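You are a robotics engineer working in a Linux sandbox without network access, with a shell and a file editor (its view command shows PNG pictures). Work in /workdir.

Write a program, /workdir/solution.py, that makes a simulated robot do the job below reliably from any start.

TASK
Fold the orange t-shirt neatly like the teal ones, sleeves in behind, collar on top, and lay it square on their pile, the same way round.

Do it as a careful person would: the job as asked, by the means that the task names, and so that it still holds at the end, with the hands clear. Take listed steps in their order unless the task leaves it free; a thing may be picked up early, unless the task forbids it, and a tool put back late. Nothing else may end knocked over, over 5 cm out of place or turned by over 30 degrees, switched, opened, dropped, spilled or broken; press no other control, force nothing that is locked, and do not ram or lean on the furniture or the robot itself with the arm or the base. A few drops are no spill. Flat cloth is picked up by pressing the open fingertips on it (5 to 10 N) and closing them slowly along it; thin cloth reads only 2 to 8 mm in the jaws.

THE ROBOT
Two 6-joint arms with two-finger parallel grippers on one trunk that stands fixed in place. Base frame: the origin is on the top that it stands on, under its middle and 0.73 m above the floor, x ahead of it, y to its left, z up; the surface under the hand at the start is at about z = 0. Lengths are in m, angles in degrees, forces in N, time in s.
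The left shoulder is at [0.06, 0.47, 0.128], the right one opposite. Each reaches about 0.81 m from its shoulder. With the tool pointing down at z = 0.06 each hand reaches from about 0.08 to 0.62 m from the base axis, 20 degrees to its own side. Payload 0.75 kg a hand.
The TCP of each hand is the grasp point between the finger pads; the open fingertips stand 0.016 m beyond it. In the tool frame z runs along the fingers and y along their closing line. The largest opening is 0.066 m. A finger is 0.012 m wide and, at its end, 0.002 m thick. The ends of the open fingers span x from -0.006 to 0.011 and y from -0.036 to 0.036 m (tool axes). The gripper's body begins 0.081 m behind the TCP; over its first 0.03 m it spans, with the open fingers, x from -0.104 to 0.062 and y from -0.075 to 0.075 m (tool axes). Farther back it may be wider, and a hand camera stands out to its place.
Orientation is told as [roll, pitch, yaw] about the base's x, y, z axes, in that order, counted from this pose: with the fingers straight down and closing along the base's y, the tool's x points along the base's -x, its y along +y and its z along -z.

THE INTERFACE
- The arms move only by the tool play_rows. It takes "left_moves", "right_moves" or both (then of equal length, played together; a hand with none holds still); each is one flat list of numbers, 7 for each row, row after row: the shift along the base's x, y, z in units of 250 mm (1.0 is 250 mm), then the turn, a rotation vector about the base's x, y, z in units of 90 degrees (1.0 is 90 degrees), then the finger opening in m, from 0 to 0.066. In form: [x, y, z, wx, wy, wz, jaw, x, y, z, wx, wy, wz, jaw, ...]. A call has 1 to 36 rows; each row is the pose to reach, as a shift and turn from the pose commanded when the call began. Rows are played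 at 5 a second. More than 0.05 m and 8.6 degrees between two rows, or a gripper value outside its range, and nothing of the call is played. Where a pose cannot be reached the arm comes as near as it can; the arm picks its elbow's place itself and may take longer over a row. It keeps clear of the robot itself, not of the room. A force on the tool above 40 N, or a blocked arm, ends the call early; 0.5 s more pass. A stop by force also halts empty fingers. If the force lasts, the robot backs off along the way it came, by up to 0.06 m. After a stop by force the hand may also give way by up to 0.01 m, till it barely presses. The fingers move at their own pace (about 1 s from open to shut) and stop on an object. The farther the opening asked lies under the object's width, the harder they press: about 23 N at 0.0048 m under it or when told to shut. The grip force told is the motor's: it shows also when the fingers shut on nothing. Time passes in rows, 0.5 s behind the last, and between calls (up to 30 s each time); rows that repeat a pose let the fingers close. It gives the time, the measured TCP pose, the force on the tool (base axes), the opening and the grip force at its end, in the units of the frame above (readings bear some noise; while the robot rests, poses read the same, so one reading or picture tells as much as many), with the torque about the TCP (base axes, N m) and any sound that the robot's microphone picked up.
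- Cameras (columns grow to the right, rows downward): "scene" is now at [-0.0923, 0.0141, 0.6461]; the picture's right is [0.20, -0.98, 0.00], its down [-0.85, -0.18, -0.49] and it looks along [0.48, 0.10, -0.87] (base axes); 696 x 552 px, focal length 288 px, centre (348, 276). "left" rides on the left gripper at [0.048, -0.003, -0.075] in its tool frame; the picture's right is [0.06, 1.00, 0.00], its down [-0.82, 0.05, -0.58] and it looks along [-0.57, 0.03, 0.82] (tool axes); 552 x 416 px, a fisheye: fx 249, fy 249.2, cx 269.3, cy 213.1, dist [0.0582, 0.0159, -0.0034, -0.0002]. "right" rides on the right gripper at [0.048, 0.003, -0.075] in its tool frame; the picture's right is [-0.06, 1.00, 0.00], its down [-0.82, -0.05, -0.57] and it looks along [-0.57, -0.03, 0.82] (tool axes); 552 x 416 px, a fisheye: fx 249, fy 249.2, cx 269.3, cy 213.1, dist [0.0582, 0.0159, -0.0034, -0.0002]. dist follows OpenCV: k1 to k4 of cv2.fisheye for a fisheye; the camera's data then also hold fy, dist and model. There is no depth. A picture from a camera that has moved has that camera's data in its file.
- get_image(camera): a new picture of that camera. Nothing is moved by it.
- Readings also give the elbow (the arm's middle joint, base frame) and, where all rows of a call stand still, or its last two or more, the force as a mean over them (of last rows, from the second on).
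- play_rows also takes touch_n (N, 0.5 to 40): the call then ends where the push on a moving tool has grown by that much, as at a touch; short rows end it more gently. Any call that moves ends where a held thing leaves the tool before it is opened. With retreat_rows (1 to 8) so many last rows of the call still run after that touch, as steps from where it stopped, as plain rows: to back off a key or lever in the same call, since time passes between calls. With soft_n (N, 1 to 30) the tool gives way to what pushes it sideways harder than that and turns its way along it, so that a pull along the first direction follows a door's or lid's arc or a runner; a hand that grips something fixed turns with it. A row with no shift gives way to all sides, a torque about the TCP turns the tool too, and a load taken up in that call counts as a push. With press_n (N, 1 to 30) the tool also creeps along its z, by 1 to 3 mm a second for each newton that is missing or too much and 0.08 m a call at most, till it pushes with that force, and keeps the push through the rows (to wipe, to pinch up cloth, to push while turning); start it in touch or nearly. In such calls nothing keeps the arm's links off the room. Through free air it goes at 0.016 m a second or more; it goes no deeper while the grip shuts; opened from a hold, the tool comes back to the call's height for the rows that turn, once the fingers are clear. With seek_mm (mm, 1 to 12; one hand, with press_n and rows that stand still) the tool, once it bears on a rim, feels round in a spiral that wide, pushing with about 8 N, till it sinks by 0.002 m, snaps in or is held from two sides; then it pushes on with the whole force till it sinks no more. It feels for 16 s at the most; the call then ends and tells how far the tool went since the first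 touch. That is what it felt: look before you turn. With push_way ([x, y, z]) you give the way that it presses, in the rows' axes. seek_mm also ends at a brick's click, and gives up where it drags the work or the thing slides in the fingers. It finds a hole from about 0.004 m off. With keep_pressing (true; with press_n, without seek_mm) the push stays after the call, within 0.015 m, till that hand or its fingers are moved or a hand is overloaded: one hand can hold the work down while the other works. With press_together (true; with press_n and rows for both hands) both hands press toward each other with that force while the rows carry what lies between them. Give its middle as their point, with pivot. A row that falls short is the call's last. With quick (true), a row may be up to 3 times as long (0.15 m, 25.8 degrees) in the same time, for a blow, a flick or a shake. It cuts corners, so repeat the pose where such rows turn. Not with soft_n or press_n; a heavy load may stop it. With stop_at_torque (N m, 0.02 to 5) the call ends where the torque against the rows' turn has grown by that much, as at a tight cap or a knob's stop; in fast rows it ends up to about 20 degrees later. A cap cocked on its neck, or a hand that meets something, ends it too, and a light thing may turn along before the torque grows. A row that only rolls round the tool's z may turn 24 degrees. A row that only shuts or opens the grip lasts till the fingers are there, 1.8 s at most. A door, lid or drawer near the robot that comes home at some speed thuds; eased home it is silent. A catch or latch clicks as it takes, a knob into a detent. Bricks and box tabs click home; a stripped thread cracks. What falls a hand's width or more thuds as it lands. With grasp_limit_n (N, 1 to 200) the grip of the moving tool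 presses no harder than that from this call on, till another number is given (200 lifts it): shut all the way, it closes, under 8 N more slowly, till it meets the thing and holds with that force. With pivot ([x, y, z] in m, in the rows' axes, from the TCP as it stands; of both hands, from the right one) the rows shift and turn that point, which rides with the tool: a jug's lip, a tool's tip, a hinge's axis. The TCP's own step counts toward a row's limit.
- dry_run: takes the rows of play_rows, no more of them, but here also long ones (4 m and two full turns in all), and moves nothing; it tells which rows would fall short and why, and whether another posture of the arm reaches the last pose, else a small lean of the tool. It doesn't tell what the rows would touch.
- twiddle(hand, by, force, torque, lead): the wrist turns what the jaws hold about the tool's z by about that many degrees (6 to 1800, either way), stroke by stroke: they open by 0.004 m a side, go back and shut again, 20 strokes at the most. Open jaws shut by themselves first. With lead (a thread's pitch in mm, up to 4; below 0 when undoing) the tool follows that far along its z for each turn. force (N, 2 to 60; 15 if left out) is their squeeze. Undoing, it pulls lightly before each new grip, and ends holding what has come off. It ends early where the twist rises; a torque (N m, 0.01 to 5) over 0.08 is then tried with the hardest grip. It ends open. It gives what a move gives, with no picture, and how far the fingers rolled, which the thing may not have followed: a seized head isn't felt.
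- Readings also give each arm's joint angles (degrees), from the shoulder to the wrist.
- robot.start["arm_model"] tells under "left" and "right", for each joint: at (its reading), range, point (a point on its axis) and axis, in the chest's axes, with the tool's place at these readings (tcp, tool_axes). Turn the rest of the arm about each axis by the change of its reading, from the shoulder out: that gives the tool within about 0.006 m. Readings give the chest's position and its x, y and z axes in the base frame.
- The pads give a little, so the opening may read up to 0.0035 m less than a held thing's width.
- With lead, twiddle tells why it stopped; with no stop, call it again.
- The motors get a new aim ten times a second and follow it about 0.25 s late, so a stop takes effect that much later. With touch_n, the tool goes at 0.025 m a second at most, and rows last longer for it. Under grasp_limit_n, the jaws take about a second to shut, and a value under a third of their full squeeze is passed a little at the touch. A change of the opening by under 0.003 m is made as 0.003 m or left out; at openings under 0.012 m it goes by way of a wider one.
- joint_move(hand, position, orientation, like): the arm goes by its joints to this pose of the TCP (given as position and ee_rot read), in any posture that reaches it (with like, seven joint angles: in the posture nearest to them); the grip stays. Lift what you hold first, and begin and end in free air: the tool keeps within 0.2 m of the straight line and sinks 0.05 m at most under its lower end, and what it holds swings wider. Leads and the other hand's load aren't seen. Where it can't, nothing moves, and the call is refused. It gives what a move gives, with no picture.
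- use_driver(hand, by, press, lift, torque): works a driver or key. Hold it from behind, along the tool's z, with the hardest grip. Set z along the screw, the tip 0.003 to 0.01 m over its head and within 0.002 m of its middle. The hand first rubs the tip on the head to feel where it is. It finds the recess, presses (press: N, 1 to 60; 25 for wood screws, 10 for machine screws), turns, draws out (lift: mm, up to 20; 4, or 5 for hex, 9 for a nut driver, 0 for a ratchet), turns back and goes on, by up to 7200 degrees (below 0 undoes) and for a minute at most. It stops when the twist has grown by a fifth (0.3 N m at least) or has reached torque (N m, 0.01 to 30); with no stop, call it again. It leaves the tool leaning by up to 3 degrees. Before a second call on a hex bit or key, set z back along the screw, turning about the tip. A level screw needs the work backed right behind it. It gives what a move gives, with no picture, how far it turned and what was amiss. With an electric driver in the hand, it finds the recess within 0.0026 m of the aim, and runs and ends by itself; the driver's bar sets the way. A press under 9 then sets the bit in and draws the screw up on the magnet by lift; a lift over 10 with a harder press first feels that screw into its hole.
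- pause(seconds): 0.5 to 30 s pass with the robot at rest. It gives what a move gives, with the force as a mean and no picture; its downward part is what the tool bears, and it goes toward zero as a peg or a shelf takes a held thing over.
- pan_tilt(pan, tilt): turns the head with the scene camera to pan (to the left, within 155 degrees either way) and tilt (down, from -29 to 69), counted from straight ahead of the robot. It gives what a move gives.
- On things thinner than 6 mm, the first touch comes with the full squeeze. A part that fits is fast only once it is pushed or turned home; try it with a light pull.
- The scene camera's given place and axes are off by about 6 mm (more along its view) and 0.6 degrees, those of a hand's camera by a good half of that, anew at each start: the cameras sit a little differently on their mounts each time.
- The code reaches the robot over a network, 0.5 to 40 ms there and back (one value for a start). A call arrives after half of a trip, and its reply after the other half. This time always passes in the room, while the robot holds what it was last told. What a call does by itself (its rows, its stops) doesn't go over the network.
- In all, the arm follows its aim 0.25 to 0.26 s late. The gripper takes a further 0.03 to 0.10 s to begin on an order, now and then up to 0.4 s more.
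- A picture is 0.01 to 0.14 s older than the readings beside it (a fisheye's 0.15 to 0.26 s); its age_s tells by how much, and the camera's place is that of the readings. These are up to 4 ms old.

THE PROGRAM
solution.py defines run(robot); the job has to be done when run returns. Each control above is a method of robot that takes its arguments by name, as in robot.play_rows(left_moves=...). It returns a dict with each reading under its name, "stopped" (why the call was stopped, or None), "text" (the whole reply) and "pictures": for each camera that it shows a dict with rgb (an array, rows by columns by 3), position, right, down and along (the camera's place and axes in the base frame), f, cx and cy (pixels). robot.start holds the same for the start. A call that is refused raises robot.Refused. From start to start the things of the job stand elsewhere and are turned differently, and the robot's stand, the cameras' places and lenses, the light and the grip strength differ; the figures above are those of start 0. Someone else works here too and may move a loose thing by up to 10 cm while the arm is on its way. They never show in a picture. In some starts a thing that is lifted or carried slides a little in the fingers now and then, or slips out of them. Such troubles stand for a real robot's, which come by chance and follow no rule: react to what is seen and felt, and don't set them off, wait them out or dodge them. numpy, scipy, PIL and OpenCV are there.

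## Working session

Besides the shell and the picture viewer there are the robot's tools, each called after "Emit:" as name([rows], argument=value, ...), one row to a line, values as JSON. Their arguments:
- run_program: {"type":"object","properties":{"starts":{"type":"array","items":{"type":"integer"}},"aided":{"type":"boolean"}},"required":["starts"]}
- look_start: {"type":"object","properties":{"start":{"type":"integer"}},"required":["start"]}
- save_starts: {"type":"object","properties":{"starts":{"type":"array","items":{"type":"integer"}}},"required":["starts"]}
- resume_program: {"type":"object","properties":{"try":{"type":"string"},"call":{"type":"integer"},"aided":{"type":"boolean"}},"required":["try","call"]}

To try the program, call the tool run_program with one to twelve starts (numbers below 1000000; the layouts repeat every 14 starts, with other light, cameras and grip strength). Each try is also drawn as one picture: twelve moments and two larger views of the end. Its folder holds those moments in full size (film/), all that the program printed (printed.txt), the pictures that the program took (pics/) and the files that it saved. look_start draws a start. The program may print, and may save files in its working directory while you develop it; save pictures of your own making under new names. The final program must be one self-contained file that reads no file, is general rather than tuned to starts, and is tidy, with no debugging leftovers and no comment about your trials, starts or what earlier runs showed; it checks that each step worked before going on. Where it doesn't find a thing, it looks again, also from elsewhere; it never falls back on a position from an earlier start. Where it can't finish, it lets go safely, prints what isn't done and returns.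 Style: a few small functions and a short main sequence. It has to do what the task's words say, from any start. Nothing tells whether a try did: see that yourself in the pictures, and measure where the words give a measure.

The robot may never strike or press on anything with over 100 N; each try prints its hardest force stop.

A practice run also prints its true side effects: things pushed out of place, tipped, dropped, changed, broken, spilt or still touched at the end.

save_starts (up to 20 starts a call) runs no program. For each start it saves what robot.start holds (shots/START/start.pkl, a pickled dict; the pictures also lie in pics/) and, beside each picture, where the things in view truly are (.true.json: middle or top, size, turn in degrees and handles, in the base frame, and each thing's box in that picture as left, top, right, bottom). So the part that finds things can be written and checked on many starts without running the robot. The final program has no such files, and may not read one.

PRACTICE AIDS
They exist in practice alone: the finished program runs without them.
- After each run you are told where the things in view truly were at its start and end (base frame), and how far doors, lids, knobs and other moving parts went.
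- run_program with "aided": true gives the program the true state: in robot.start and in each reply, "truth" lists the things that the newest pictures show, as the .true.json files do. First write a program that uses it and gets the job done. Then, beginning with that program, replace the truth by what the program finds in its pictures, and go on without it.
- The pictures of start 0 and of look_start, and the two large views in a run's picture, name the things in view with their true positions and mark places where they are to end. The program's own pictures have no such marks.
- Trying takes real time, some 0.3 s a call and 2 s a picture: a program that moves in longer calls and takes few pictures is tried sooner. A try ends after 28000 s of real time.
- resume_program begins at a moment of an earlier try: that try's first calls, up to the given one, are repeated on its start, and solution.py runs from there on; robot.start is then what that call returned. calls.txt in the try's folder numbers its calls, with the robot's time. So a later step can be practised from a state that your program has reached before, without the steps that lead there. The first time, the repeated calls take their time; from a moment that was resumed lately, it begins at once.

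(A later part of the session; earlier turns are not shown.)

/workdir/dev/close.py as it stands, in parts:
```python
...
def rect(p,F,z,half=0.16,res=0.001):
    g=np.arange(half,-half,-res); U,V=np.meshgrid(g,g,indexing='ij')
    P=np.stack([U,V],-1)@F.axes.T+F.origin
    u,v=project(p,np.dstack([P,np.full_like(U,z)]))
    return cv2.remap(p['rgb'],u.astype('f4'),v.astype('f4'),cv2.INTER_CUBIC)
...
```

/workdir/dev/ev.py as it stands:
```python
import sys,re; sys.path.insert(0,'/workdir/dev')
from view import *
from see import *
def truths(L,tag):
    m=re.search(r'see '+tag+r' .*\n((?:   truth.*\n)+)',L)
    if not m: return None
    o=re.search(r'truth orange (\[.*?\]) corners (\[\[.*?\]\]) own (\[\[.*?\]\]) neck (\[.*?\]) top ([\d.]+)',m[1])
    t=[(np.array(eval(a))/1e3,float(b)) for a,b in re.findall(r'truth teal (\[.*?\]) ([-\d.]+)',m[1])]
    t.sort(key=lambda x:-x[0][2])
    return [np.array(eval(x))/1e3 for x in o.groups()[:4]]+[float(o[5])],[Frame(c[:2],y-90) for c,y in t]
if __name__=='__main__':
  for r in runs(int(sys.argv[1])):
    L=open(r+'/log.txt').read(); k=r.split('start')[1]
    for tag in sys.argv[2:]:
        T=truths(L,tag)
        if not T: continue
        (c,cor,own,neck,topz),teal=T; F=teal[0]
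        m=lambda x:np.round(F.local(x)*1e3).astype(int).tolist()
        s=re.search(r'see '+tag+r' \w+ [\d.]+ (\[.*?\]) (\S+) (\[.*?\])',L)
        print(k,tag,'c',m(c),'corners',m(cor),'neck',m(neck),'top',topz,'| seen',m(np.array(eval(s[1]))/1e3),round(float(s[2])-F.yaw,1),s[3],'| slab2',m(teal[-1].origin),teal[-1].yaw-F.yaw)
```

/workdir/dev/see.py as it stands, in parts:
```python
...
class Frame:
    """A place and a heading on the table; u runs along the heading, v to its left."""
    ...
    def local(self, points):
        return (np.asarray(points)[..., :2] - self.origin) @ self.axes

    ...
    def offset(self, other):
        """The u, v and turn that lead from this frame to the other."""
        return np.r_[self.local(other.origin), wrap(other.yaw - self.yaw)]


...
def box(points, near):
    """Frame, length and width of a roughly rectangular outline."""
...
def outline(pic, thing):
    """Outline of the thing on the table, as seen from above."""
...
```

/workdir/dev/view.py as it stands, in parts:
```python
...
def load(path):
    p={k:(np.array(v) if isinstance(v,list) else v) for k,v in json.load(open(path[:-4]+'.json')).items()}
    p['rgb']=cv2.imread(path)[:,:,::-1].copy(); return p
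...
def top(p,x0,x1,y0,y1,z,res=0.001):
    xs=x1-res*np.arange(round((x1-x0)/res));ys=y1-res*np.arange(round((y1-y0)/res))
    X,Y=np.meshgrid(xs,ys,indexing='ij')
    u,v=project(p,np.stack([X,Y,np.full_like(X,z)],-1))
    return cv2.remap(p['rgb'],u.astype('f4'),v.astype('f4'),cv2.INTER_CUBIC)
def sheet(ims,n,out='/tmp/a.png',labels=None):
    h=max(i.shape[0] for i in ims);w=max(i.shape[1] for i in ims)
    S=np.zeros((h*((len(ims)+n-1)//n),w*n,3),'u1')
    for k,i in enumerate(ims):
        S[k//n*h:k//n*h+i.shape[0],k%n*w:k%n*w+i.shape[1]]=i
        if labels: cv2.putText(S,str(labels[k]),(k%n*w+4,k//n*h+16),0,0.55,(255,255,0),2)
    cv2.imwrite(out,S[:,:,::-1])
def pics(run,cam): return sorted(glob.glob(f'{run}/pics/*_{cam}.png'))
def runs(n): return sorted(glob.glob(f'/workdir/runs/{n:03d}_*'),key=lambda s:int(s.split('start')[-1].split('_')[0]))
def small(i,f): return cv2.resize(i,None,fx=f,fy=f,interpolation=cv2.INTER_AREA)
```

Emit:
run_program(starts=[117,118,119,120,121,122,123,124,125,127,128,130])

```text
start 117: the program ran to its end; ended at 214 s after 134 calls; force stops 1, the hardest at 40 N; side effects: none; picture: runs/024_start117/film.png
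truly, at the start (base frame, m): orange t-shirt middle [0.291, 0.0, 0.002], its own corners (two of the hem, then the upper outer ends) [[0.054, 0.159, 0.002], [0.065, -0.174, 0.002], [0.415, -0.248, 0.003], [0.397, 0.256, 0.003]], the middle of its top edge [0.494, 0.007, 0.002], 100% lying open; folded teal t-shirt middle [0.33, 0.392, 0.031], turned 101.0 degrees; folded teal t-shirt middle [0.331, 0.382, 0.01], turned 99.0 degrees
truly, at the end (base frame, m): orange t-shirt middle [0.349, 0.42, 0.052], its own corners (two of the hem, then the upper outer ends) [[0.298, 0.342, 0.046], [0.267, 0.435, 0.051], [0.295, 0.401, 0.057], [0.34, 0.375, 0.064]], the middle of its top edge [0.225, 0.399, 0.043], 30% lying open; folded teal t-shirt middle [0.334, 0.385, 0.031], turned 97.0 degrees; folded teal t-shirt middle [0.322, 0.377, 0.01], turned 98.0 degrees
The shirt lies folded on the pile

start 118: the program ran to its end; ended at 163 s after 104 calls; force stops 0; side effects: none; picture: runs/024_start118/film.png
truly, at the start (base frame, m): orange t-shirt middle [0.291, 0.0, 0.002], its own corners (two of the hem, then the upper outer ends) [[0.054, 0.159, 0.002], [0.065, -0.174, 0.002], [0.415, -0.248, 0.003], [0.397, 0.256, 0.003]], the middle of its top edge [0.494, 0.007, 0.002], 100% lying open; folded teal t-shirt middle [0.298, 0.426, 0.031], turned 104.0 degrees; folded teal t-shirt middle [0.299, 0.417, 0.01], turned 101.0 degrees
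truly, at the end (base frame, m): orange t-shirt middle [0.338, 0.38, 0.048], its own corners (two of the hem, then the upper outer ends) [[0.27, 0.327, 0.043], [0.251, 0.354, 0.051], [0.333, 0.325, 0.013], [0.272, 0.382, 0.051]], the middle of its top edge [0.257, 0.309, 0.014], 24% lying open; folded teal t-shirt middle [0.318, 0.439, 0.031], turned 98.0 degrees; folded teal t-shirt middle [0.318, 0.426, 0.01], turned 97.0 degrees
Not done: the shirt is on the pile, but not neat and square

start 119: the program ran to its end; ended at 151 s after 93 calls; force stops 0; side effects: none; picture: runs/024_start119/film.png
truly, at the start (base frame, m): orange t-shirt middle [0.291, 0.0, 0.002], its own corners (two of the hem, then the upper outer ends) [[0.054, 0.159, 0.002], [0.065, -0.174, 0.002], [0.415, -0.248, 0.003], [0.397, 0.256, 0.003]], the middle of its top edge [0.494, 0.007, 0.002], 100% lying open; folded teal t-shirt middle [0.286, 0.418, 0.031], turned 90.0 degrees; folded teal t-shirt middle [0.287, 0.416, 0.01], turned 88.0 degrees
truly, at the end (base frame, m): orange t-shirt middle [0.327, 0.405, 0.053], its own corners (two of the hem, then the upper outer ends) [[0.241, 0.385, 0.05], [0.245, 0.448, 0.051], [0.277, 0.387, 0.061], [0.279, 0.448, 0.054]], the middle of its top edge [0.217, 0.412, 0.043], 29% lying open; folded teal t-shirt middle [0.32, 0.409, 0.031], turned 86.0 degrees; folded teal t-shirt middle [0.314, 0.41, 0.01], turned 86.0 degrees
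The shirt lies folded on the pile

start 120: the program ran to its end; ended at 146 s after 97 calls; force stops 0; side effects: none; picture: runs/024_start120/film.png
truly, at the start (base frame, m): orange t-shirt middle [0.291, 0.0, 0.002], its own corners (two of the hem, then the upper outer ends) [[0.054, 0.159, 0.002], [0.065, -0.174, 0.002], [0.415, -0.248, 0.003], [0.397, 0.256, 0.003]], the middle of its top edge [0.494, 0.007, 0.002], 100% lying open; folded teal t-shirt middle [0.354, 0.435, 0.031], turned 86.0 degrees; folded teal t-shirt middle [0.355, 0.435, 0.01], turned 84.0 degrees
truly, at the end (base frame, m): orange t-shirt middle [0.375, 0.431, 0.053], its own corners (two of the hem, then the upper outer ends) [[0.276, 0.431, 0.05], [0.279, 0.48, 0.052], [0.346, 0.412, 0.054], [0.333, 0.503, 0.052]], the middle of its top edge [0.267, 0.456, 0.049], 27% lying open; folded teal t-shirt middle [0.368, 0.435, 0.031], turned 81.0 degrees; folded teal t-shirt middle [0.37, 0.441, 0.01], turned 82.0 degrees
The shirt lies folded on the pile

start 121: the program ran to its end; ended at 149 s after 94 calls; force stops 0; side effects: none; picture: runs/024_start121/film.png
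truly, at the start (base frame, m): orange t-shirt middle [0.291, 0.0, 0.002], its own corners (two of the hem, then the upper outer ends) [[0.054, 0.159, 0.002], [0.065, -0.174, 0.002], [0.415, -0.248, 0.003], [0.397, 0.256, 0.003]], the middle of its top edge [0.494, 0.007, 0.002], 100% lying open; folded teal t-shirt middle [0.312, 0.388, 0.031], turned 84.0 degrees; folded teal t-shirt middle [0.314, 0.391, 0.01], turned 81.0 degrees
truly, at the end (base frame, m): orange t-shirt middle [0.33, 0.374, 0.053], its own corners (two of the hem, then the upper outer ends) [[0.23, 0.368, 0.052], [0.233, 0.433, 0.05], [0.304, 0.345, 0.054], [0.303, 0.379, 0.061]], the middle of its top edge [0.223, 0.398, 0.048], 27% lying open; folded teal t-shirt middle [0.316, 0.382, 0.031], turned 80.0 degrees; folded teal t-shirt middle [0.316, 0.387, 0.01], turned 79.0 degrees
The shirt lies folded on the pile

start 122: the program ran to its end; ended at 148 s after 95 calls; force stops 0; side effects: none; picture: runs/024_start122/film.png
truly, at the start (base frame, m): orange t-shirt middle [0.291, 0.0, 0.002], its own corners (two of the hem, then the upper outer ends) [[0.054, 0.159, 0.002], [0.065, -0.174, 0.002], [0.415, -0.248, 0.003], [0.397, 0.256, 0.003]], the middle of its top edge [0.494, 0.007, 0.002], 100% lying open; folded teal t-shirt middle [0.342, 0.417, 0.031], turned 98.0 degrees; folded teal t-shirt middle [0.342, 0.409, 0.01], turned 95.0 degrees
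truly, at the end (base frame, m): orange t-shirt middle [0.351, 0.417, 0.053], its own corners (two of the hem, then the upper outer ends) [[0.252, 0.378, 0.052], [0.247, 0.429, 0.052], [0.307, 0.387, 0.055], [0.297, 0.441, 0.051]], the middle of its top edge [0.246, 0.397, 0.052], 27% lying open; folded teal t-shirt middle [0.339, 0.412, 0.031], turned 97.0 degrees; folded teal t-shirt middle [0.336, 0.403, 0.01], turned 97.0 degrees
The shirt lies folded on the pile

start 123: the program ran to its end; ended at 144 s after 95 calls; force stops 0; side effects: none; picture: runs/024_start123/film.png
truly, at the start (base frame, m): orange t-shirt middle [0.291, 0.0, 0.002], its own corners (two of the hem, then the upper outer ends) [[0.054, 0.159, 0.002], [0.065, -0.174, 0.002], [0.415, -0.248, 0.003], [0.397, 0.256, 0.003]], the middle of its top edge [0.494, 0.007, 0.002], 100% lying open; folded teal t-shirt middle [0.365, 0.432, 0.031], turned 73.0 degrees; folded teal t-shirt middle [0.366, 0.427, 0.01], turned 70.0 degrees
truly, at the end (base frame, m): orange t-shirt middle [0.394, 0.407, 0.054], its own corners (two of the hem, then the upper outer ends) [[0.3, 0.434, 0.051], [0.334, 0.494, 0.051], [0.351, 0.385, 0.055], [0.378, 0.471, 0.051]], the middle of its top edge [0.287, 0.438, 0.048], 27% lying open; folded teal t-shirt middle [0.381, 0.419, 0.031], turned 63.0 degrees; folded teal t-shirt middle [0.384, 0.414, 0.01], turned 65.0 degrees
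The shirt lies folded on the pile

start 124: the program ran to its end; ended at 146 s after 91 calls; force stops 0; side effects: none; picture: runs/024_start124/film.png
truly, at the start (base frame, m): orange t-shirt middle [0.291, 0.0, 0.002], its own corners (two of the hem, then the upper outer ends) [[0.054, 0.159, 0.002], [0.065, -0.174, 0.002], [0.415, -0.248, 0.003], [0.397, 0.256, 0.003]], the middle of its top edge [0.494, 0.007, 0.002], 100% lying open; folded teal t-shirt middle [0.311, 0.4, 0.031], turned 72.0 degrees; folded teal t-shirt middle [0.313, 0.395, 0.01], turned 70.0 degrees
truly, at the end (base frame, m): orange t-shirt middle [0.326, 0.392, 0.053], its own corners (two of the hem, then the upper outer ends) [[0.213, 0.408, 0.052], [0.242, 0.459, 0.052], [0.285, 0.37, 0.054], [0.298, 0.456, 0.051]], the middle of its top edge [0.234, 0.436, 0.05], 26% lying open; folded teal t-shirt middle [0.32, 0.394, 0.031], turned 68.0 degrees; folded teal t-shirt middle [0.321, 0.394, 0.01], turned 68.0 degrees
The shirt lies folded on the pile

start 125: the program ran to its end; ended at 145 s after 88 calls; force stops 0; side effects: none; picture: runs/024_start125/film.png
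truly, at the start (base frame, m): orange t-shirt middle [0.291, 0.0, 0.002], its own corners (two of the hem, then the upper outer ends) [[0.054, 0.159, 0.002], [0.065, -0.174, 0.002], [0.415, -0.248, 0.003], [0.397, 0.256, 0.003]], the middle of its top edge [0.494, 0.007, 0.002], 100% lying open; folded teal t-shirt middle [0.356, 0.444, 0.031], turned 73.0 degrees; folded teal t-shirt middle [0.358, 0.44, 0.01], turned 70.0 degrees
truly, at the end (base frame, m): orange t-shirt middle [0.39, 0.442, 0.054], its own corners (two of the hem, then the upper outer ends) [[0.313, 0.485, 0.054], [0.293, 0.483, 0.052], [0.36, 0.392, 0.055], [0.384, 0.514, 0.055]], the middle of its top edge [0.285, 0.475, 0.054], 25% lying open; folded teal t-shirt middle [0.376, 0.449, 0.031], turned 67.0 degrees; folded teal t-shirt middle [0.379, 0.448, 0.01], turned 67.0 degrees
The shirt lies folded on the pile

start 127: the program ran to its end; ended at 140 s after 92 calls; force stops 0; side effects: none; picture: runs/024_start127/film.png
truly, at the start (base frame, m): orange t-shirt middle [0.291, 0.0, 0.002], its own corners (two of the hem, then the upper outer ends) [[0.054, 0.159, 0.002], [0.065, -0.174, 0.002], [0.415, -0.248, 0.003], [0.397, 0.256, 0.003]], the middle of its top edge [0.494, 0.007, 0.002], 100% lying open; folded teal t-shirt middle [0.305, 0.4, 0.031], turned 111.0 degrees; folded teal t-shirt middle [0.307, 0.396, 0.01], turned 108.0 degrees
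truly, at the end (base frame, m): orange t-shirt middle [0.353, 0.416, 0.054], its own corners (two of the hem, then the upper outer ends) [[0.264, 0.376, 0.049], [0.27, 0.453, 0.051], [0.289, 0.369, 0.056], [0.296, 0.469, 0.051]], the middle of its top edge [0.239, 0.387, 0.043], 28% lying open; folded teal t-shirt middle [0.332, 0.412, 0.031], turned 99.0 degrees; folded teal t-shirt middle [0.331, 0.406, 0.01], turned 101.0 degrees
The shirt lies folded on the pile

start 128: the program ran to its end; ended at 155 s after 99 calls; force stops 0; side effects: none; picture: runs/024_start128/film.png
truly, at the start (base frame, m): orange t-shirt middle [0.291, 0.0, 0.002], its own corners (two of the hem, then the upper outer ends) [[0.054, 0.159, 0.002], [0.065, -0.174, 0.002], [0.415, -0.248, 0.003], [0.397, 0.256, 0.003]], the middle of its top edge [0.494, 0.007, 0.002], 100% lying open; folded teal t-shirt middle [0.283, 0.381, 0.031], turned 84.0 degrees; folded teal t-shirt middle [0.285, 0.383, 0.01], turned 81.0 degrees
truly, at the end (base frame, m): orange t-shirt middle [0.318, 0.366, 0.053], its own corners (two of the hem, then the upper outer ends) [[0.221, 0.371, 0.05], [0.227, 0.421, 0.05], [0.269, 0.353, 0.054], [0.299, 0.372, 0.061]], the middle of its top edge [0.207, 0.376, 0.046], 28% lying open; folded teal t-shirt middle [0.299, 0.368, 0.031], turned 82.0 degrees; folded teal t-shirt middle [0.297, 0.371, 0.01], turned 83.0 degrees
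The shirt lies folded on the pile

start 130: the program ran to its end; ended at 147 s after 92 calls; force stops 0; side effects: none; picture: runs/024_start130/film.png
truly, at the start (base frame, m): orange t-shirt middle [0.291, -0.1, 0.002], its own corners (two of the hem, then the upper outer ends) [[0.054, 0.059, 0.002], [0.065, -0.274, 0.002], [0.415, -0.348, 0.003], [0.397, 0.156, 0.003]], the middle of its top edge [0.494, -0.093, 0.002], 100% lying open; folded teal t-shirt middle [0.268, 0.3, 0.031], turned 113.0 degrees; folded teal t-shirt middle [0.271, 0.298, 0.01], turned 110.0 degrees
truly, at the end (base frame, m): orange t-shirt middle [0.279, 0.309, 0.054], its own corners (two of the hem, then the upper outer ends) [[0.202, 0.253, 0.052], [0.193, 0.286, 0.057], [0.263, 0.312, 0.056], [0.246, 0.282, 0.058]], the middle of its top edge [0.177, 0.273, 0.043], 26% lying open; folded teal t-shirt middle [0.268, 0.304, 0.031], turned 109.0 degrees; folded teal t-shirt middle [0.271, 0.306, 0.01], turned 109.0 degrees; clothes peg middle [0.39, 0.56, 0.005], turned 110.0 degrees; clothes peg middle [0.31, 0.58, 0.005], turned 55.0 degrees; clothes peg middle [0.22, 0.56, 0.005], turned 165.0 degrees
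The shirt lies folded on the pile
```

View /workdir/runs/024_start118/film.png

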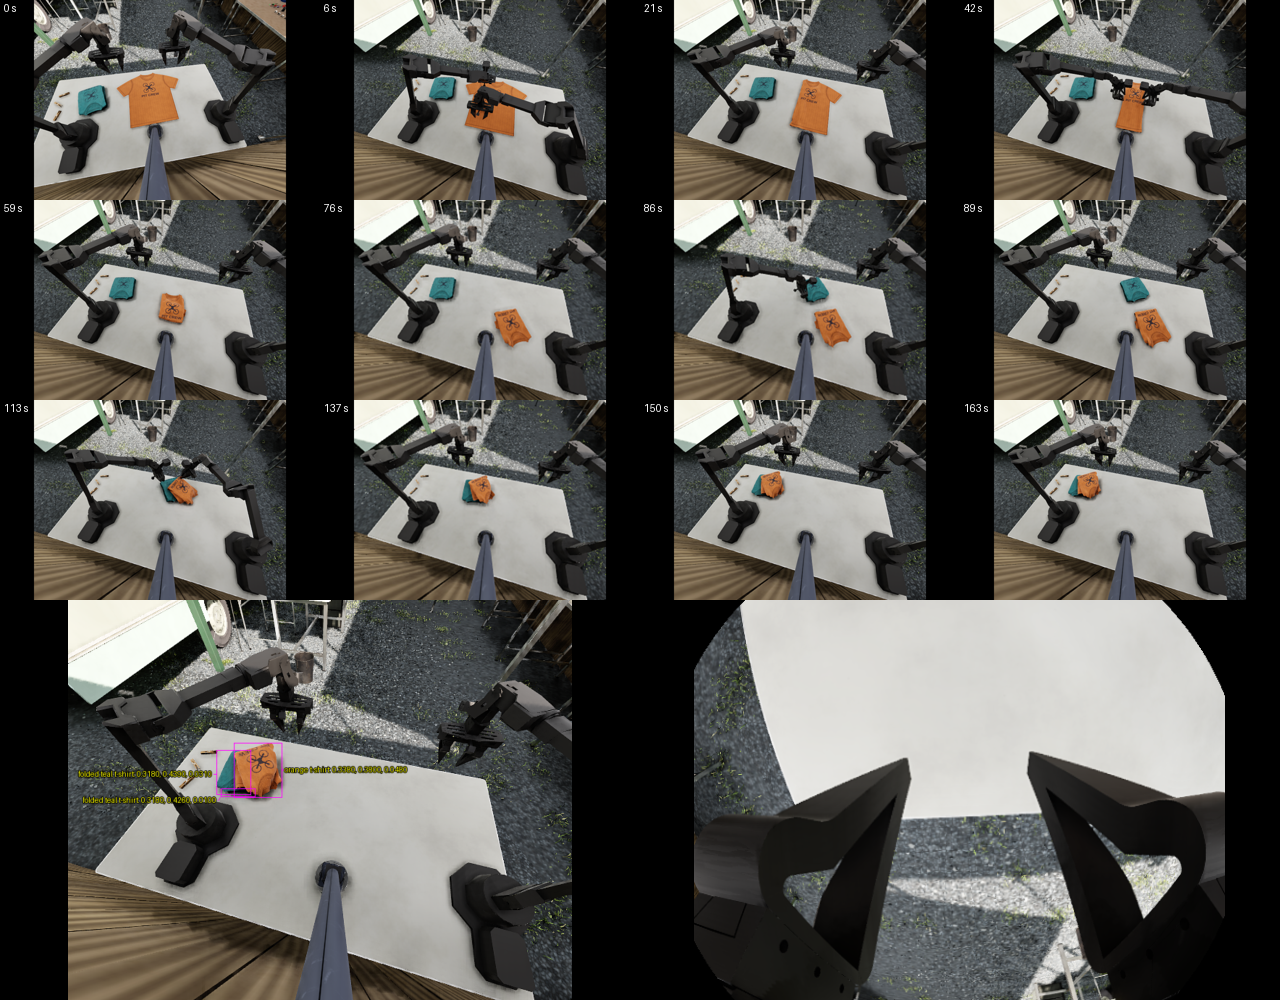

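View /workdir/runs/024_start117/film.png

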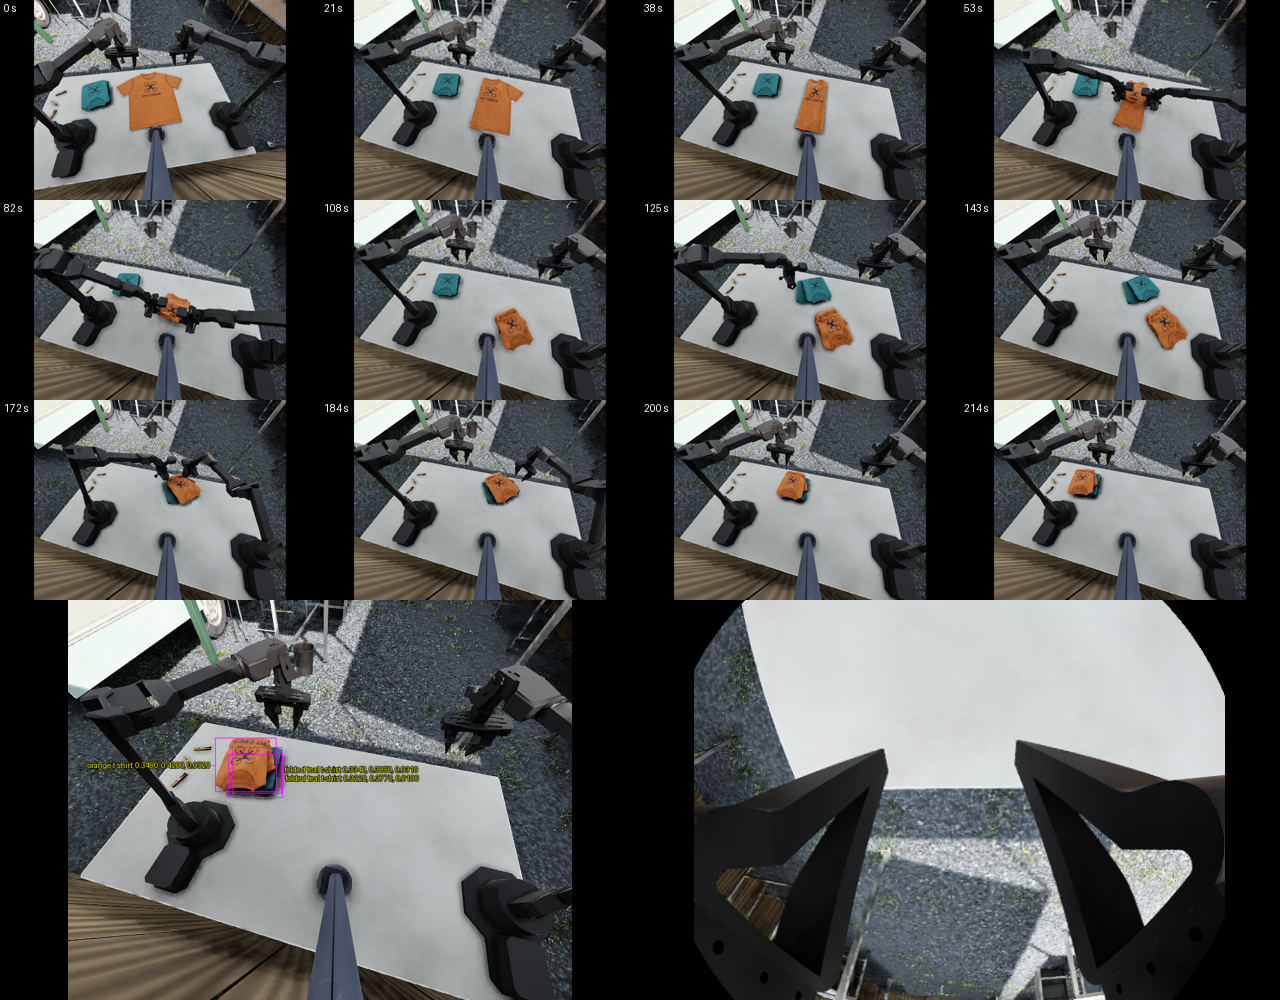

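```bash
cd /workdir; cut -c1-170 runs/024_start118/calls.txt | head -120; ls runs/024_start118/pics | grep png | tr '\n' ' '
```

```text
1 1.2 s play_rows
2 2.5 s pan_tilt
3 2.5 s get_image
4 2.5 s get_image
5 2.6 s get_image
6 6.0 s play_rows
7 6.0 s get_image
8 6.1 s get_image
9 6.2 s get_image
10 7.9 s play_rows
11 8.6 s play_rows
12 10.9 s play_rows
13 15.5 s play_rows
14 17.4 s play_rows
15 20.6 s play_rows
16 20.6 s get_image
17 20.7 s get_image
18 23.5 s play_rows
19 23.5 s get_image
20 23.6 s get_image
21 23.7 s get_image
22 25.3 s play_rows
23 26.6 s play_rows
24 28.9 s play_rows
25 33.5 s play_rows
26 35.0 s play_rows
27 38.3 s play_rows
28 38.4 s get_image
29 38.5 s get_image
30 41.9 s play_rows
31 41.9 s get_image
32 41.9 s get_image
33 42.0 s get_image
34 44.3 s play_rows
35 45.5 s play_rows
36 48.0 s play_rows
37 53.4 s play_rows
38 54.5 s play_rows
39 58.6 s play_rows
40 58.6 s get_image
41 58.7 s get_image
42 61.1 s play_rows
43 61.1 s get_image
44 61.2 s get_image
45 63.0 s play_rows
46 70.0 s play_rows
47 75.6 s play_rows
48 75.6 s get_image
49 75.7 s get_image
50 78.7 s play_rows
51 78.7 s get_image
52 78.7 s get_image
53 80.1 s play_rows
54 86.3 s play_rows
55 89.2 s play_rows
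56 89.2 s get_image
57 89.3 s get_image
58 89.3 s get_image
59 89.4 s get_image
60 93.4 s play_rows
61 93.4 s get_image
62 93.5 s get_image
63 93.6 s get_image
64 95.4 s play_rows
65 96.1 s play_rows
66 96.9 s play_rows
67 99.8 s play_rows
68 101.1 s play_rows
69 102.2 s play_rows
70 103.0 s play_rows
71 103.7 s play_rows
72 104.4 s play_rows
73 107.3 s play_rows
74 109.2 s play_rows
75 112.9 s play_rows
76 112.9 s get_image
77 114.5 s play_rows
78 114.5 s get_image
79 115.7 s play_rows
80 117.3 s play_rows
81 122.5 s play_rows
82 122.5 s get_image
83 122.6 s get_image
84 127.0 s play_rows
85 127.0 s get_image
86 127.1 s get_image
87 128.5 s play_rows
88 132.4 s play_rows
89 136.7 s play_rows
90 136.7 s get_image
91 140.5 s play_rows
92 140.5 s get_image
93 140.6 s get_image
94 142.2 s play_rows
95 146.5 s play_rows
96 150.5 s play_rows
97 150.5 s get_image
98 154.3 s play_rows
99 154.3 s get_image
100 154.4 s get_image
101 156.0 s play_rows
102 158.7 s play_rows
103 162.8 s play_rows
104 162.8 s get_image
000_left.png 000_right.png 000_scene.png 003_scene.png 004_scene.png 005_scene.png 007_scene.png 008_left.png 009_right.png 018_scene.png 019_scene.png 021_scene.png 022_left.png 023_right.png 032_scene.png 033_scene.png 035_scene.png 036_left.png 037_right.png 047_scene.png 048_scene.png 050_scene.png 051_right.png 057_scene.png 058_scene.png 060_scene.png 061_left.png 066_scene.png 067_scene.png 068_scene.png 069_scene.png 071_scene.png 072_left.png 073_right.png 088_scene.png 090_scene.png 095_scene.png 096_scene.png 098_scene.png 099_right.png 104_scene.png 106_scene.png 107_left.png 112_scene.png 114_scene.png 115_left.png 120_scene.png 
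```

```bash
cd /workdir && cat dev/close.py | head -60; cat dev/view.py | head -60; cut -c1-200 runs/024_start117/calls.txt | sed -n 28,135p | tr '\n' ';'; ls runs/024_start117/pics | grep png | tr '\n' ' '; cat runs/024_start118/pics/072_left.json
```

```text
import sys,re; sys.path.insert(0,'/workdir/dev')
from view import *
from see import Frame
from ev import truths
def rect(p,F,z,half=0.16,res=0.001):
    g=np.arange(half,-half,-res); U,V=np.meshgrid(g,g,indexing='ij')
    P=np.stack([U,V],-1)@F.axes.T+F.origin
    u,v=project(p,np.dstack([P,np.full_like(U,z)]))
    return cv2.remap(p['rgb'],u.astype('f4'),v.astype('f4'),cv2.INTER_CUBIC)
if __name__=='__main__':
  ims=[];lab=[]
  for r in runs(int(sys.argv[1])):
    L=open(r+'/log.txt').read(); T=truths(L,'laid')
    if not T: continue
    (c,cor,own,neck,topz),teal=T; F=teal[0]
    n=int(re.search(r'pic laid (\d+)',L)[1]); s=pics(r,'scene')[n]
    h=[p for p in pics(r,'left') if p>s][0]
    im=rect(load(h),F,0.057); ims.append(im); lab.append(r.split('start')[1])
    m=lambda x:np.round(F.local(x)*1e3).astype(int).tolist()
    print(lab[-1],'c',m(c),'corners',m(cor),'hem',m(own[:2]),'neck',m(neck),round(neck[2]*1e3),'top',topz,'slab2',m(teal[-1].origin))
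  sheet(ims,4,labels=lab)
import cv2,numpy as np,json,glob,sys,os
def load(path):
    p={k:(np.array(v) if isinstance(v,list) else v) for k,v in json.load(open(path[:-4]+'.json')).items()}
    p['rgb']=cv2.imread(path)[:,:,::-1].copy(); return p
def project(p,P):
    d=P-p['position']
    x,y,z=d@p['right'],d@p['down'],d@p['along']
    if p.get('model')=='fisheye':
        r=np.hypot(x,y)+1e-9;th=np.arctan2(r,z);k=p['dist']
        td=th*(1+k[0]*th**2+k[1]*th**4+k[2]*th**6+k[3]*th**8)
        return p['cx']+p['f']*td*x/r,p['cy']+p['fy']*td*y/r
    return p['cx']+p['f']*x/z,p['cy']+p['f']*y/z
def top(p,x0,x1,y0,y1,z,res=0.001):
    xs=x1-res*np.arange(round((x1-x0)/res));ys=y1-res*np.arange(round((y1-y0)/res))
    X,Y=np.meshgrid(xs,ys,indexing='ij')
    u,v=project(p,np.stack([X,Y,np.full_like(X,z)],-1))
    return cv2.remap(p['rgb'],u.astype('f4'),v.astype('f4'),cv2.INTER_CUBIC)
def sheet(ims,n,out='/tmp/a.png',labels=None):
    h=max(i.shape[0] for i in ims);w=max(i.shape[1] for i in ims)
    S=np.zeros((h*((len(ims)+n-1)//n),w*n,3),'u1')
    for k,i in enumerate(ims):
        S[k//n*h:k//n*h+i.shape[0],k%n*w:k%n*w+i.shape[1]]=i
        if labels: cv2.putText(S,str(labels[k]),(k%n*w+4,k//n*h+16),0,0.55,(255,255,0),2)
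    cv2.imwrite(out,S[:,:,::-1])
def pics(run,cam): return sorted(glob.glob(f'{run}/pics/*_{cam}.png'))
def runs(n): return sorted(glob.glob(f'/workdir/runs/{n:03d}_*'),key=lambda s:int(s.split('start')[-1].split('_')[0]))
def small(i,f): return cv2.resize(i,None,fx=f,fy=f,interpolation=cv2.INTER_AREA)
28 37.9 s get_image;29 41.3 s play_rows;30 41.3 s get_image;31 41.4 s get_image;32 41.6 s get_image;33 43.2 s play_rows;34 43.9 s play_rows;35 47.0 s play_rows;36 48.1 s play_rows;37 49.3 s play_rows;38 50.0 s play_rows;39 52.7 s play_rows;40 53.8 s play_rows;41 55.6 s play_rows;42 56.9 s play_rows;43 58.4 s play_rows;44 62.1 s play_rows;45 62.2 s get_image;46 65.6 s play_rows;47 65.6 s get_image;48 65.7 s get_image;49 65.8 s get_image;50 67.5 s play_rows;51 68.2 s play_rows;52 69.0 s play_rows;53 71.5 s play_rows;54 72.8 s play_rows;55 74.0 s play_rows;56 76.5 s play_rows;57 81.9 s play_rows;58 87.4 s play_rows;59 91.7 s play_rows;60 91.7 s get_image;61 91.8 s get_image;62 94.2 s play_rows;63 94.2 s get_image;64 94.3 s get_image;65 95.9 s play_rows;66 102.9 s play_rows;67 108.4 s play_rows;68 108.5 s get_image;69 108.6 s get_image;70 111.6 s play_rows;71 111.6 s get_image;72 111.7 s get_image;73 113.3 s play_rows;74 119.3 s play_rows;75 122.2 s play_rows;76 122.3 s get_image;77 125.0 s play_rows;78 125.0 s get_image;79 125.1 s get_image;80 126.5 s play_rows;81 130.1 s play_rows;82 133.5 s play_rows;83 133.6 s get_image;84 133.7 s get_image;85 136.1 s play_rows;86 136.1 s get_image;87 136.2 s get_image;88 138.1 s play_rows;89 139.8 s play_rows;90 142.9 s play_rows;91 142.9 s get_image;92 143.0 s get_image;93 143.1 s get_image;94 147.5 s play_rows;95 147.5 s get_image;96 147.6 s get_image;97 147.8 s get_image;98 149.6 s play_rows;99 150.3 s play_rows;100 151.1 s play_rows;101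 151.8 s play_rows;102 154.8 s play_rows;103 156.1 s play_rows;104 157.2 s play_rows;105 160.2 s play_rows;106 161.5 s play_rows;107 162.7 s play_rows;108 165.6 s play_rows;109 170.5 s play_rows;110 170.5 s get_image;111 171.5 s play_rows;112 171.6 s get_image;113 172.6 s play_rows;114 173.9 s play_rows;115 179.6 s play_rows;116 179.6 s get_image;117 179.7 s get_image;118 183.9 s play_rows;119 183.9 s get_image;120 184.1 s get_image;121 185.7 s play_rows;122 190.0 s play_rows;123 193.8 s play_rows;124 193.8 s get_image;125 196.6 s play_rows;126 200.3 s play_rows;127 200.3 s get_image;128 203.6 s play_rows;129 203.7 s get_image;130 203.8 s get_image;131 205.2 s play_rows;132 209.5 s play_rows;133 213.4 s play_rows;134 213.5 s get_image;000_left.png 000_right.png 000_scene.png 003_scene.png 004_scene.png 005_scene.png 007_scene.png 008_left.png 009_right.png 018_scene.png 019_scene.png 021_scene.png 022_left.png 023_right.png 031_scene.png 032_scene.png 034_scene.png 035_left.png 036_right.png 052_scene.png 054_scene.png 055_left.png 056_right.png 071_scene.png 072_scene.png 074_scene.png 075_right.png 081_scene.png 082_scene.png 084_scene.png 085_left.png 090_scene.png 092_scene.png 093_left.png 098_scene.png 099_scene.png 101_scene.png 102_right.png 106_scene.png 107_scene.png 108_scene.png 110_scene.png 111_left.png 112_right.png 127_scene.png 129_scene.png 133_scene.png 134_scene.png 136_scene.png 137_right.png 142_scene.png 145_scene.png 147_scene.png 148_left.png 152_scene.png {"position": [0.1306, 0.0603, 0.1335], "right": [0.8372, 0.5461, -0.0285], "down": [0.2832, -0.3883, 0.877], "along": [0.4679, -0.7423, -0.4797], "f": 249.0, "cx": 269.3, "cy": 213.1, "fy": 249.2, "dist": [0.0582, 0.0159, -0.0034, -0.0002], "model": "fisheye", "age_s": 0.156}
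```

```bash
cd /workdir && cat > dev/u1.py <<'E'
import sys; sys.path.insert(0,'/workdir/dev')
from view import *
import see
r=sys.argv[1]; names=sys.argv[2:]
ims=[]
for n in names:
    f=glob.glob(f'{r}/pics/{int(n):03d}_*.png')[0]; p=load(f)
    if 'scene' in f: ims.append(top(p,0.0,0.56,-0.35,0.35,0.03,0.0014))
    else: ims.append(small(p['rgb'],0.9))
sheet(ims,3,labels=names)
E
python3 dev/u1.py runs/024_start118 69 72 73 88 90 95
```

```text
(no output)
```

View /tmp/a.png

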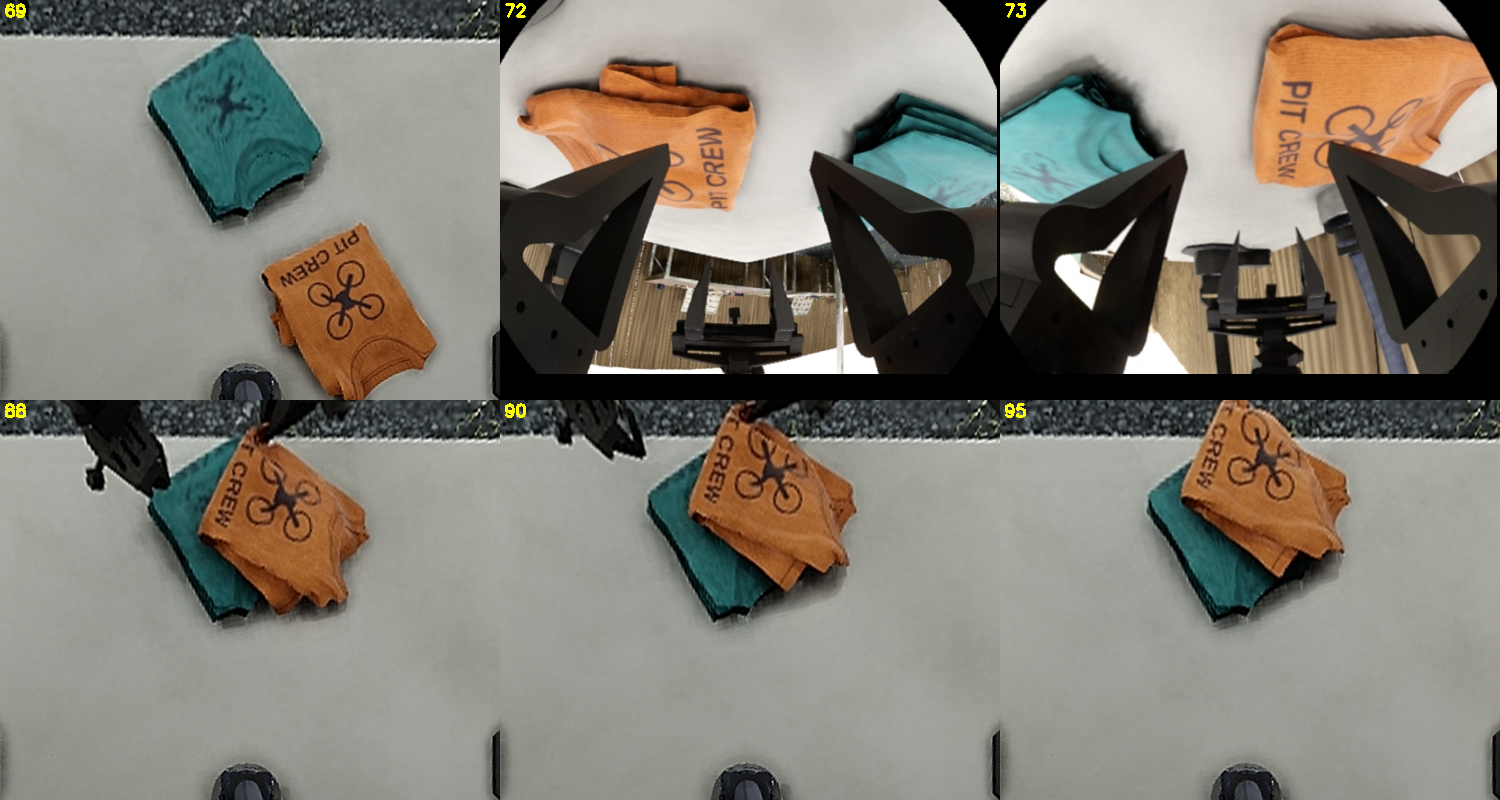

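```bash
cd /workdir && python3 - <<'E'
import sys; sys.path.insert(0,'/workdir/dev')
from view import *
ims=[];lab=[]
for r,ns in (('118',(18,32,47,57)),('117',(18,31,52,71)),('117',(90,98,106,133))):
    for n in ns:
        p=load(f'runs/024_start{r}/pics/{n:03d}_scene.png'); ims.append(top(p,0.0,0.58,-0.3,0.25,0.01,0.0015)); lab.append(f'{r}:{n}')
sheet(ims,4,labels=lab)
E
cat > dev/fin.py <<'E'
import sys,re; sys.path.insert(0,'/workdir/dev')
from view import *
import see
from see import Frame
from close import rect
n=int(sys.argv[1]); T={}
for l in open(f'/workdir/dev/end{n:03d}.txt'):
    a=l.split(); T[a[0]]=list(map(float,a[1:]))
ims=[];lab=[]
for r in runs(n):
    s=r.split('start')[-1]
    if s not in T: continue
    x,y,yaw=T[s][:3]; F=Frame([x,y],yaw-90)
    p=load(pics(r,'scene')[-1]); res=0.001; half=0.18
    im=rect(p,F,0.055,half,res).copy()
    px=lambda u,v:(int((half-v)/res),int((half-u)/res))
    cv2.rectangle(im,px(.1145,.0945),px(-.1145,-.0945),(255,255,255),1)
    cv2.rectangle(im,px(.1395,.1195),px(-.1395,-.1195),(255,0,0),1)
    pts=see.outline(p,see.LAID); uv=F.local(pts); f,L,W=see.box(pts,F.yaw)
    print(s,'u',np.round([uv[:,0].min()*1e3,uv[:,0].max()*1e3]),'v',np.round([uv[:,1].min()*1e3,uv[:,1].max()*1e3]),'box',np.round(F.offset(f)*[1e3,1e3,1]),round(L*1e3),round(W*1e3))
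    ims.append(im);lab.append(s)
sheet(ims,4,'/tmp/b.png',labels=lab)
E
cat > dev/end024.txt <<'E'
117 0.334 0.385 97
118 0.318 0.439 98
119 0.32 0.409 86
120 0.368 0.435 81
121 0.316 0.382 80
122 0.339 0.412 97
123 0.381 0.419 63
124 0.32 0.394 68
125 0.376 0.449 67
127 0.332 0.412 99
128 0.299 0.368 82
130 0.268 0.304 109
E
python3 dev/fin.py 24
```

```text
117 u [-129.  120.] v [-89. 109.] box [-4. 18.  3.] 244 177
118 u [-131.  125.] v [-170.   41.] box [-15. -67.  23.] 242 160
119 u [-120.  107.] v [-101.   94.] box [-7. -2. -1.] 224 190
120 u [-115.  114.] v [-99.  93.] box [-1. -4. -2.] 223 182
121 u [-115.  107.] v [-100.   95.] box [-3. -0.  2.] 220 187
122 u [-89. 141.] v [-106.   96.] box [27. -2.  1.] 228 187
123 u [-99. 131.] v [-113.   88.] box [19. -8.  3.] 228 181
124 u [-94. 130.] v [-91.  98.] box [17.  7. -3.] 216 174
125 u [-97. 125.] v [-87.  96.] box [14.  9.  4.] 216 163
127 u [-118.  126.] v [-106.   91.] box [ 4. -8.  1.] 241 172
128 u [-107.  119.] v [-111.   90.] box [  6. -11.  -0.] 223 187
130 u [-107.  128.] v [-93.  99.] box [11.  5.  0.] 233 180
```

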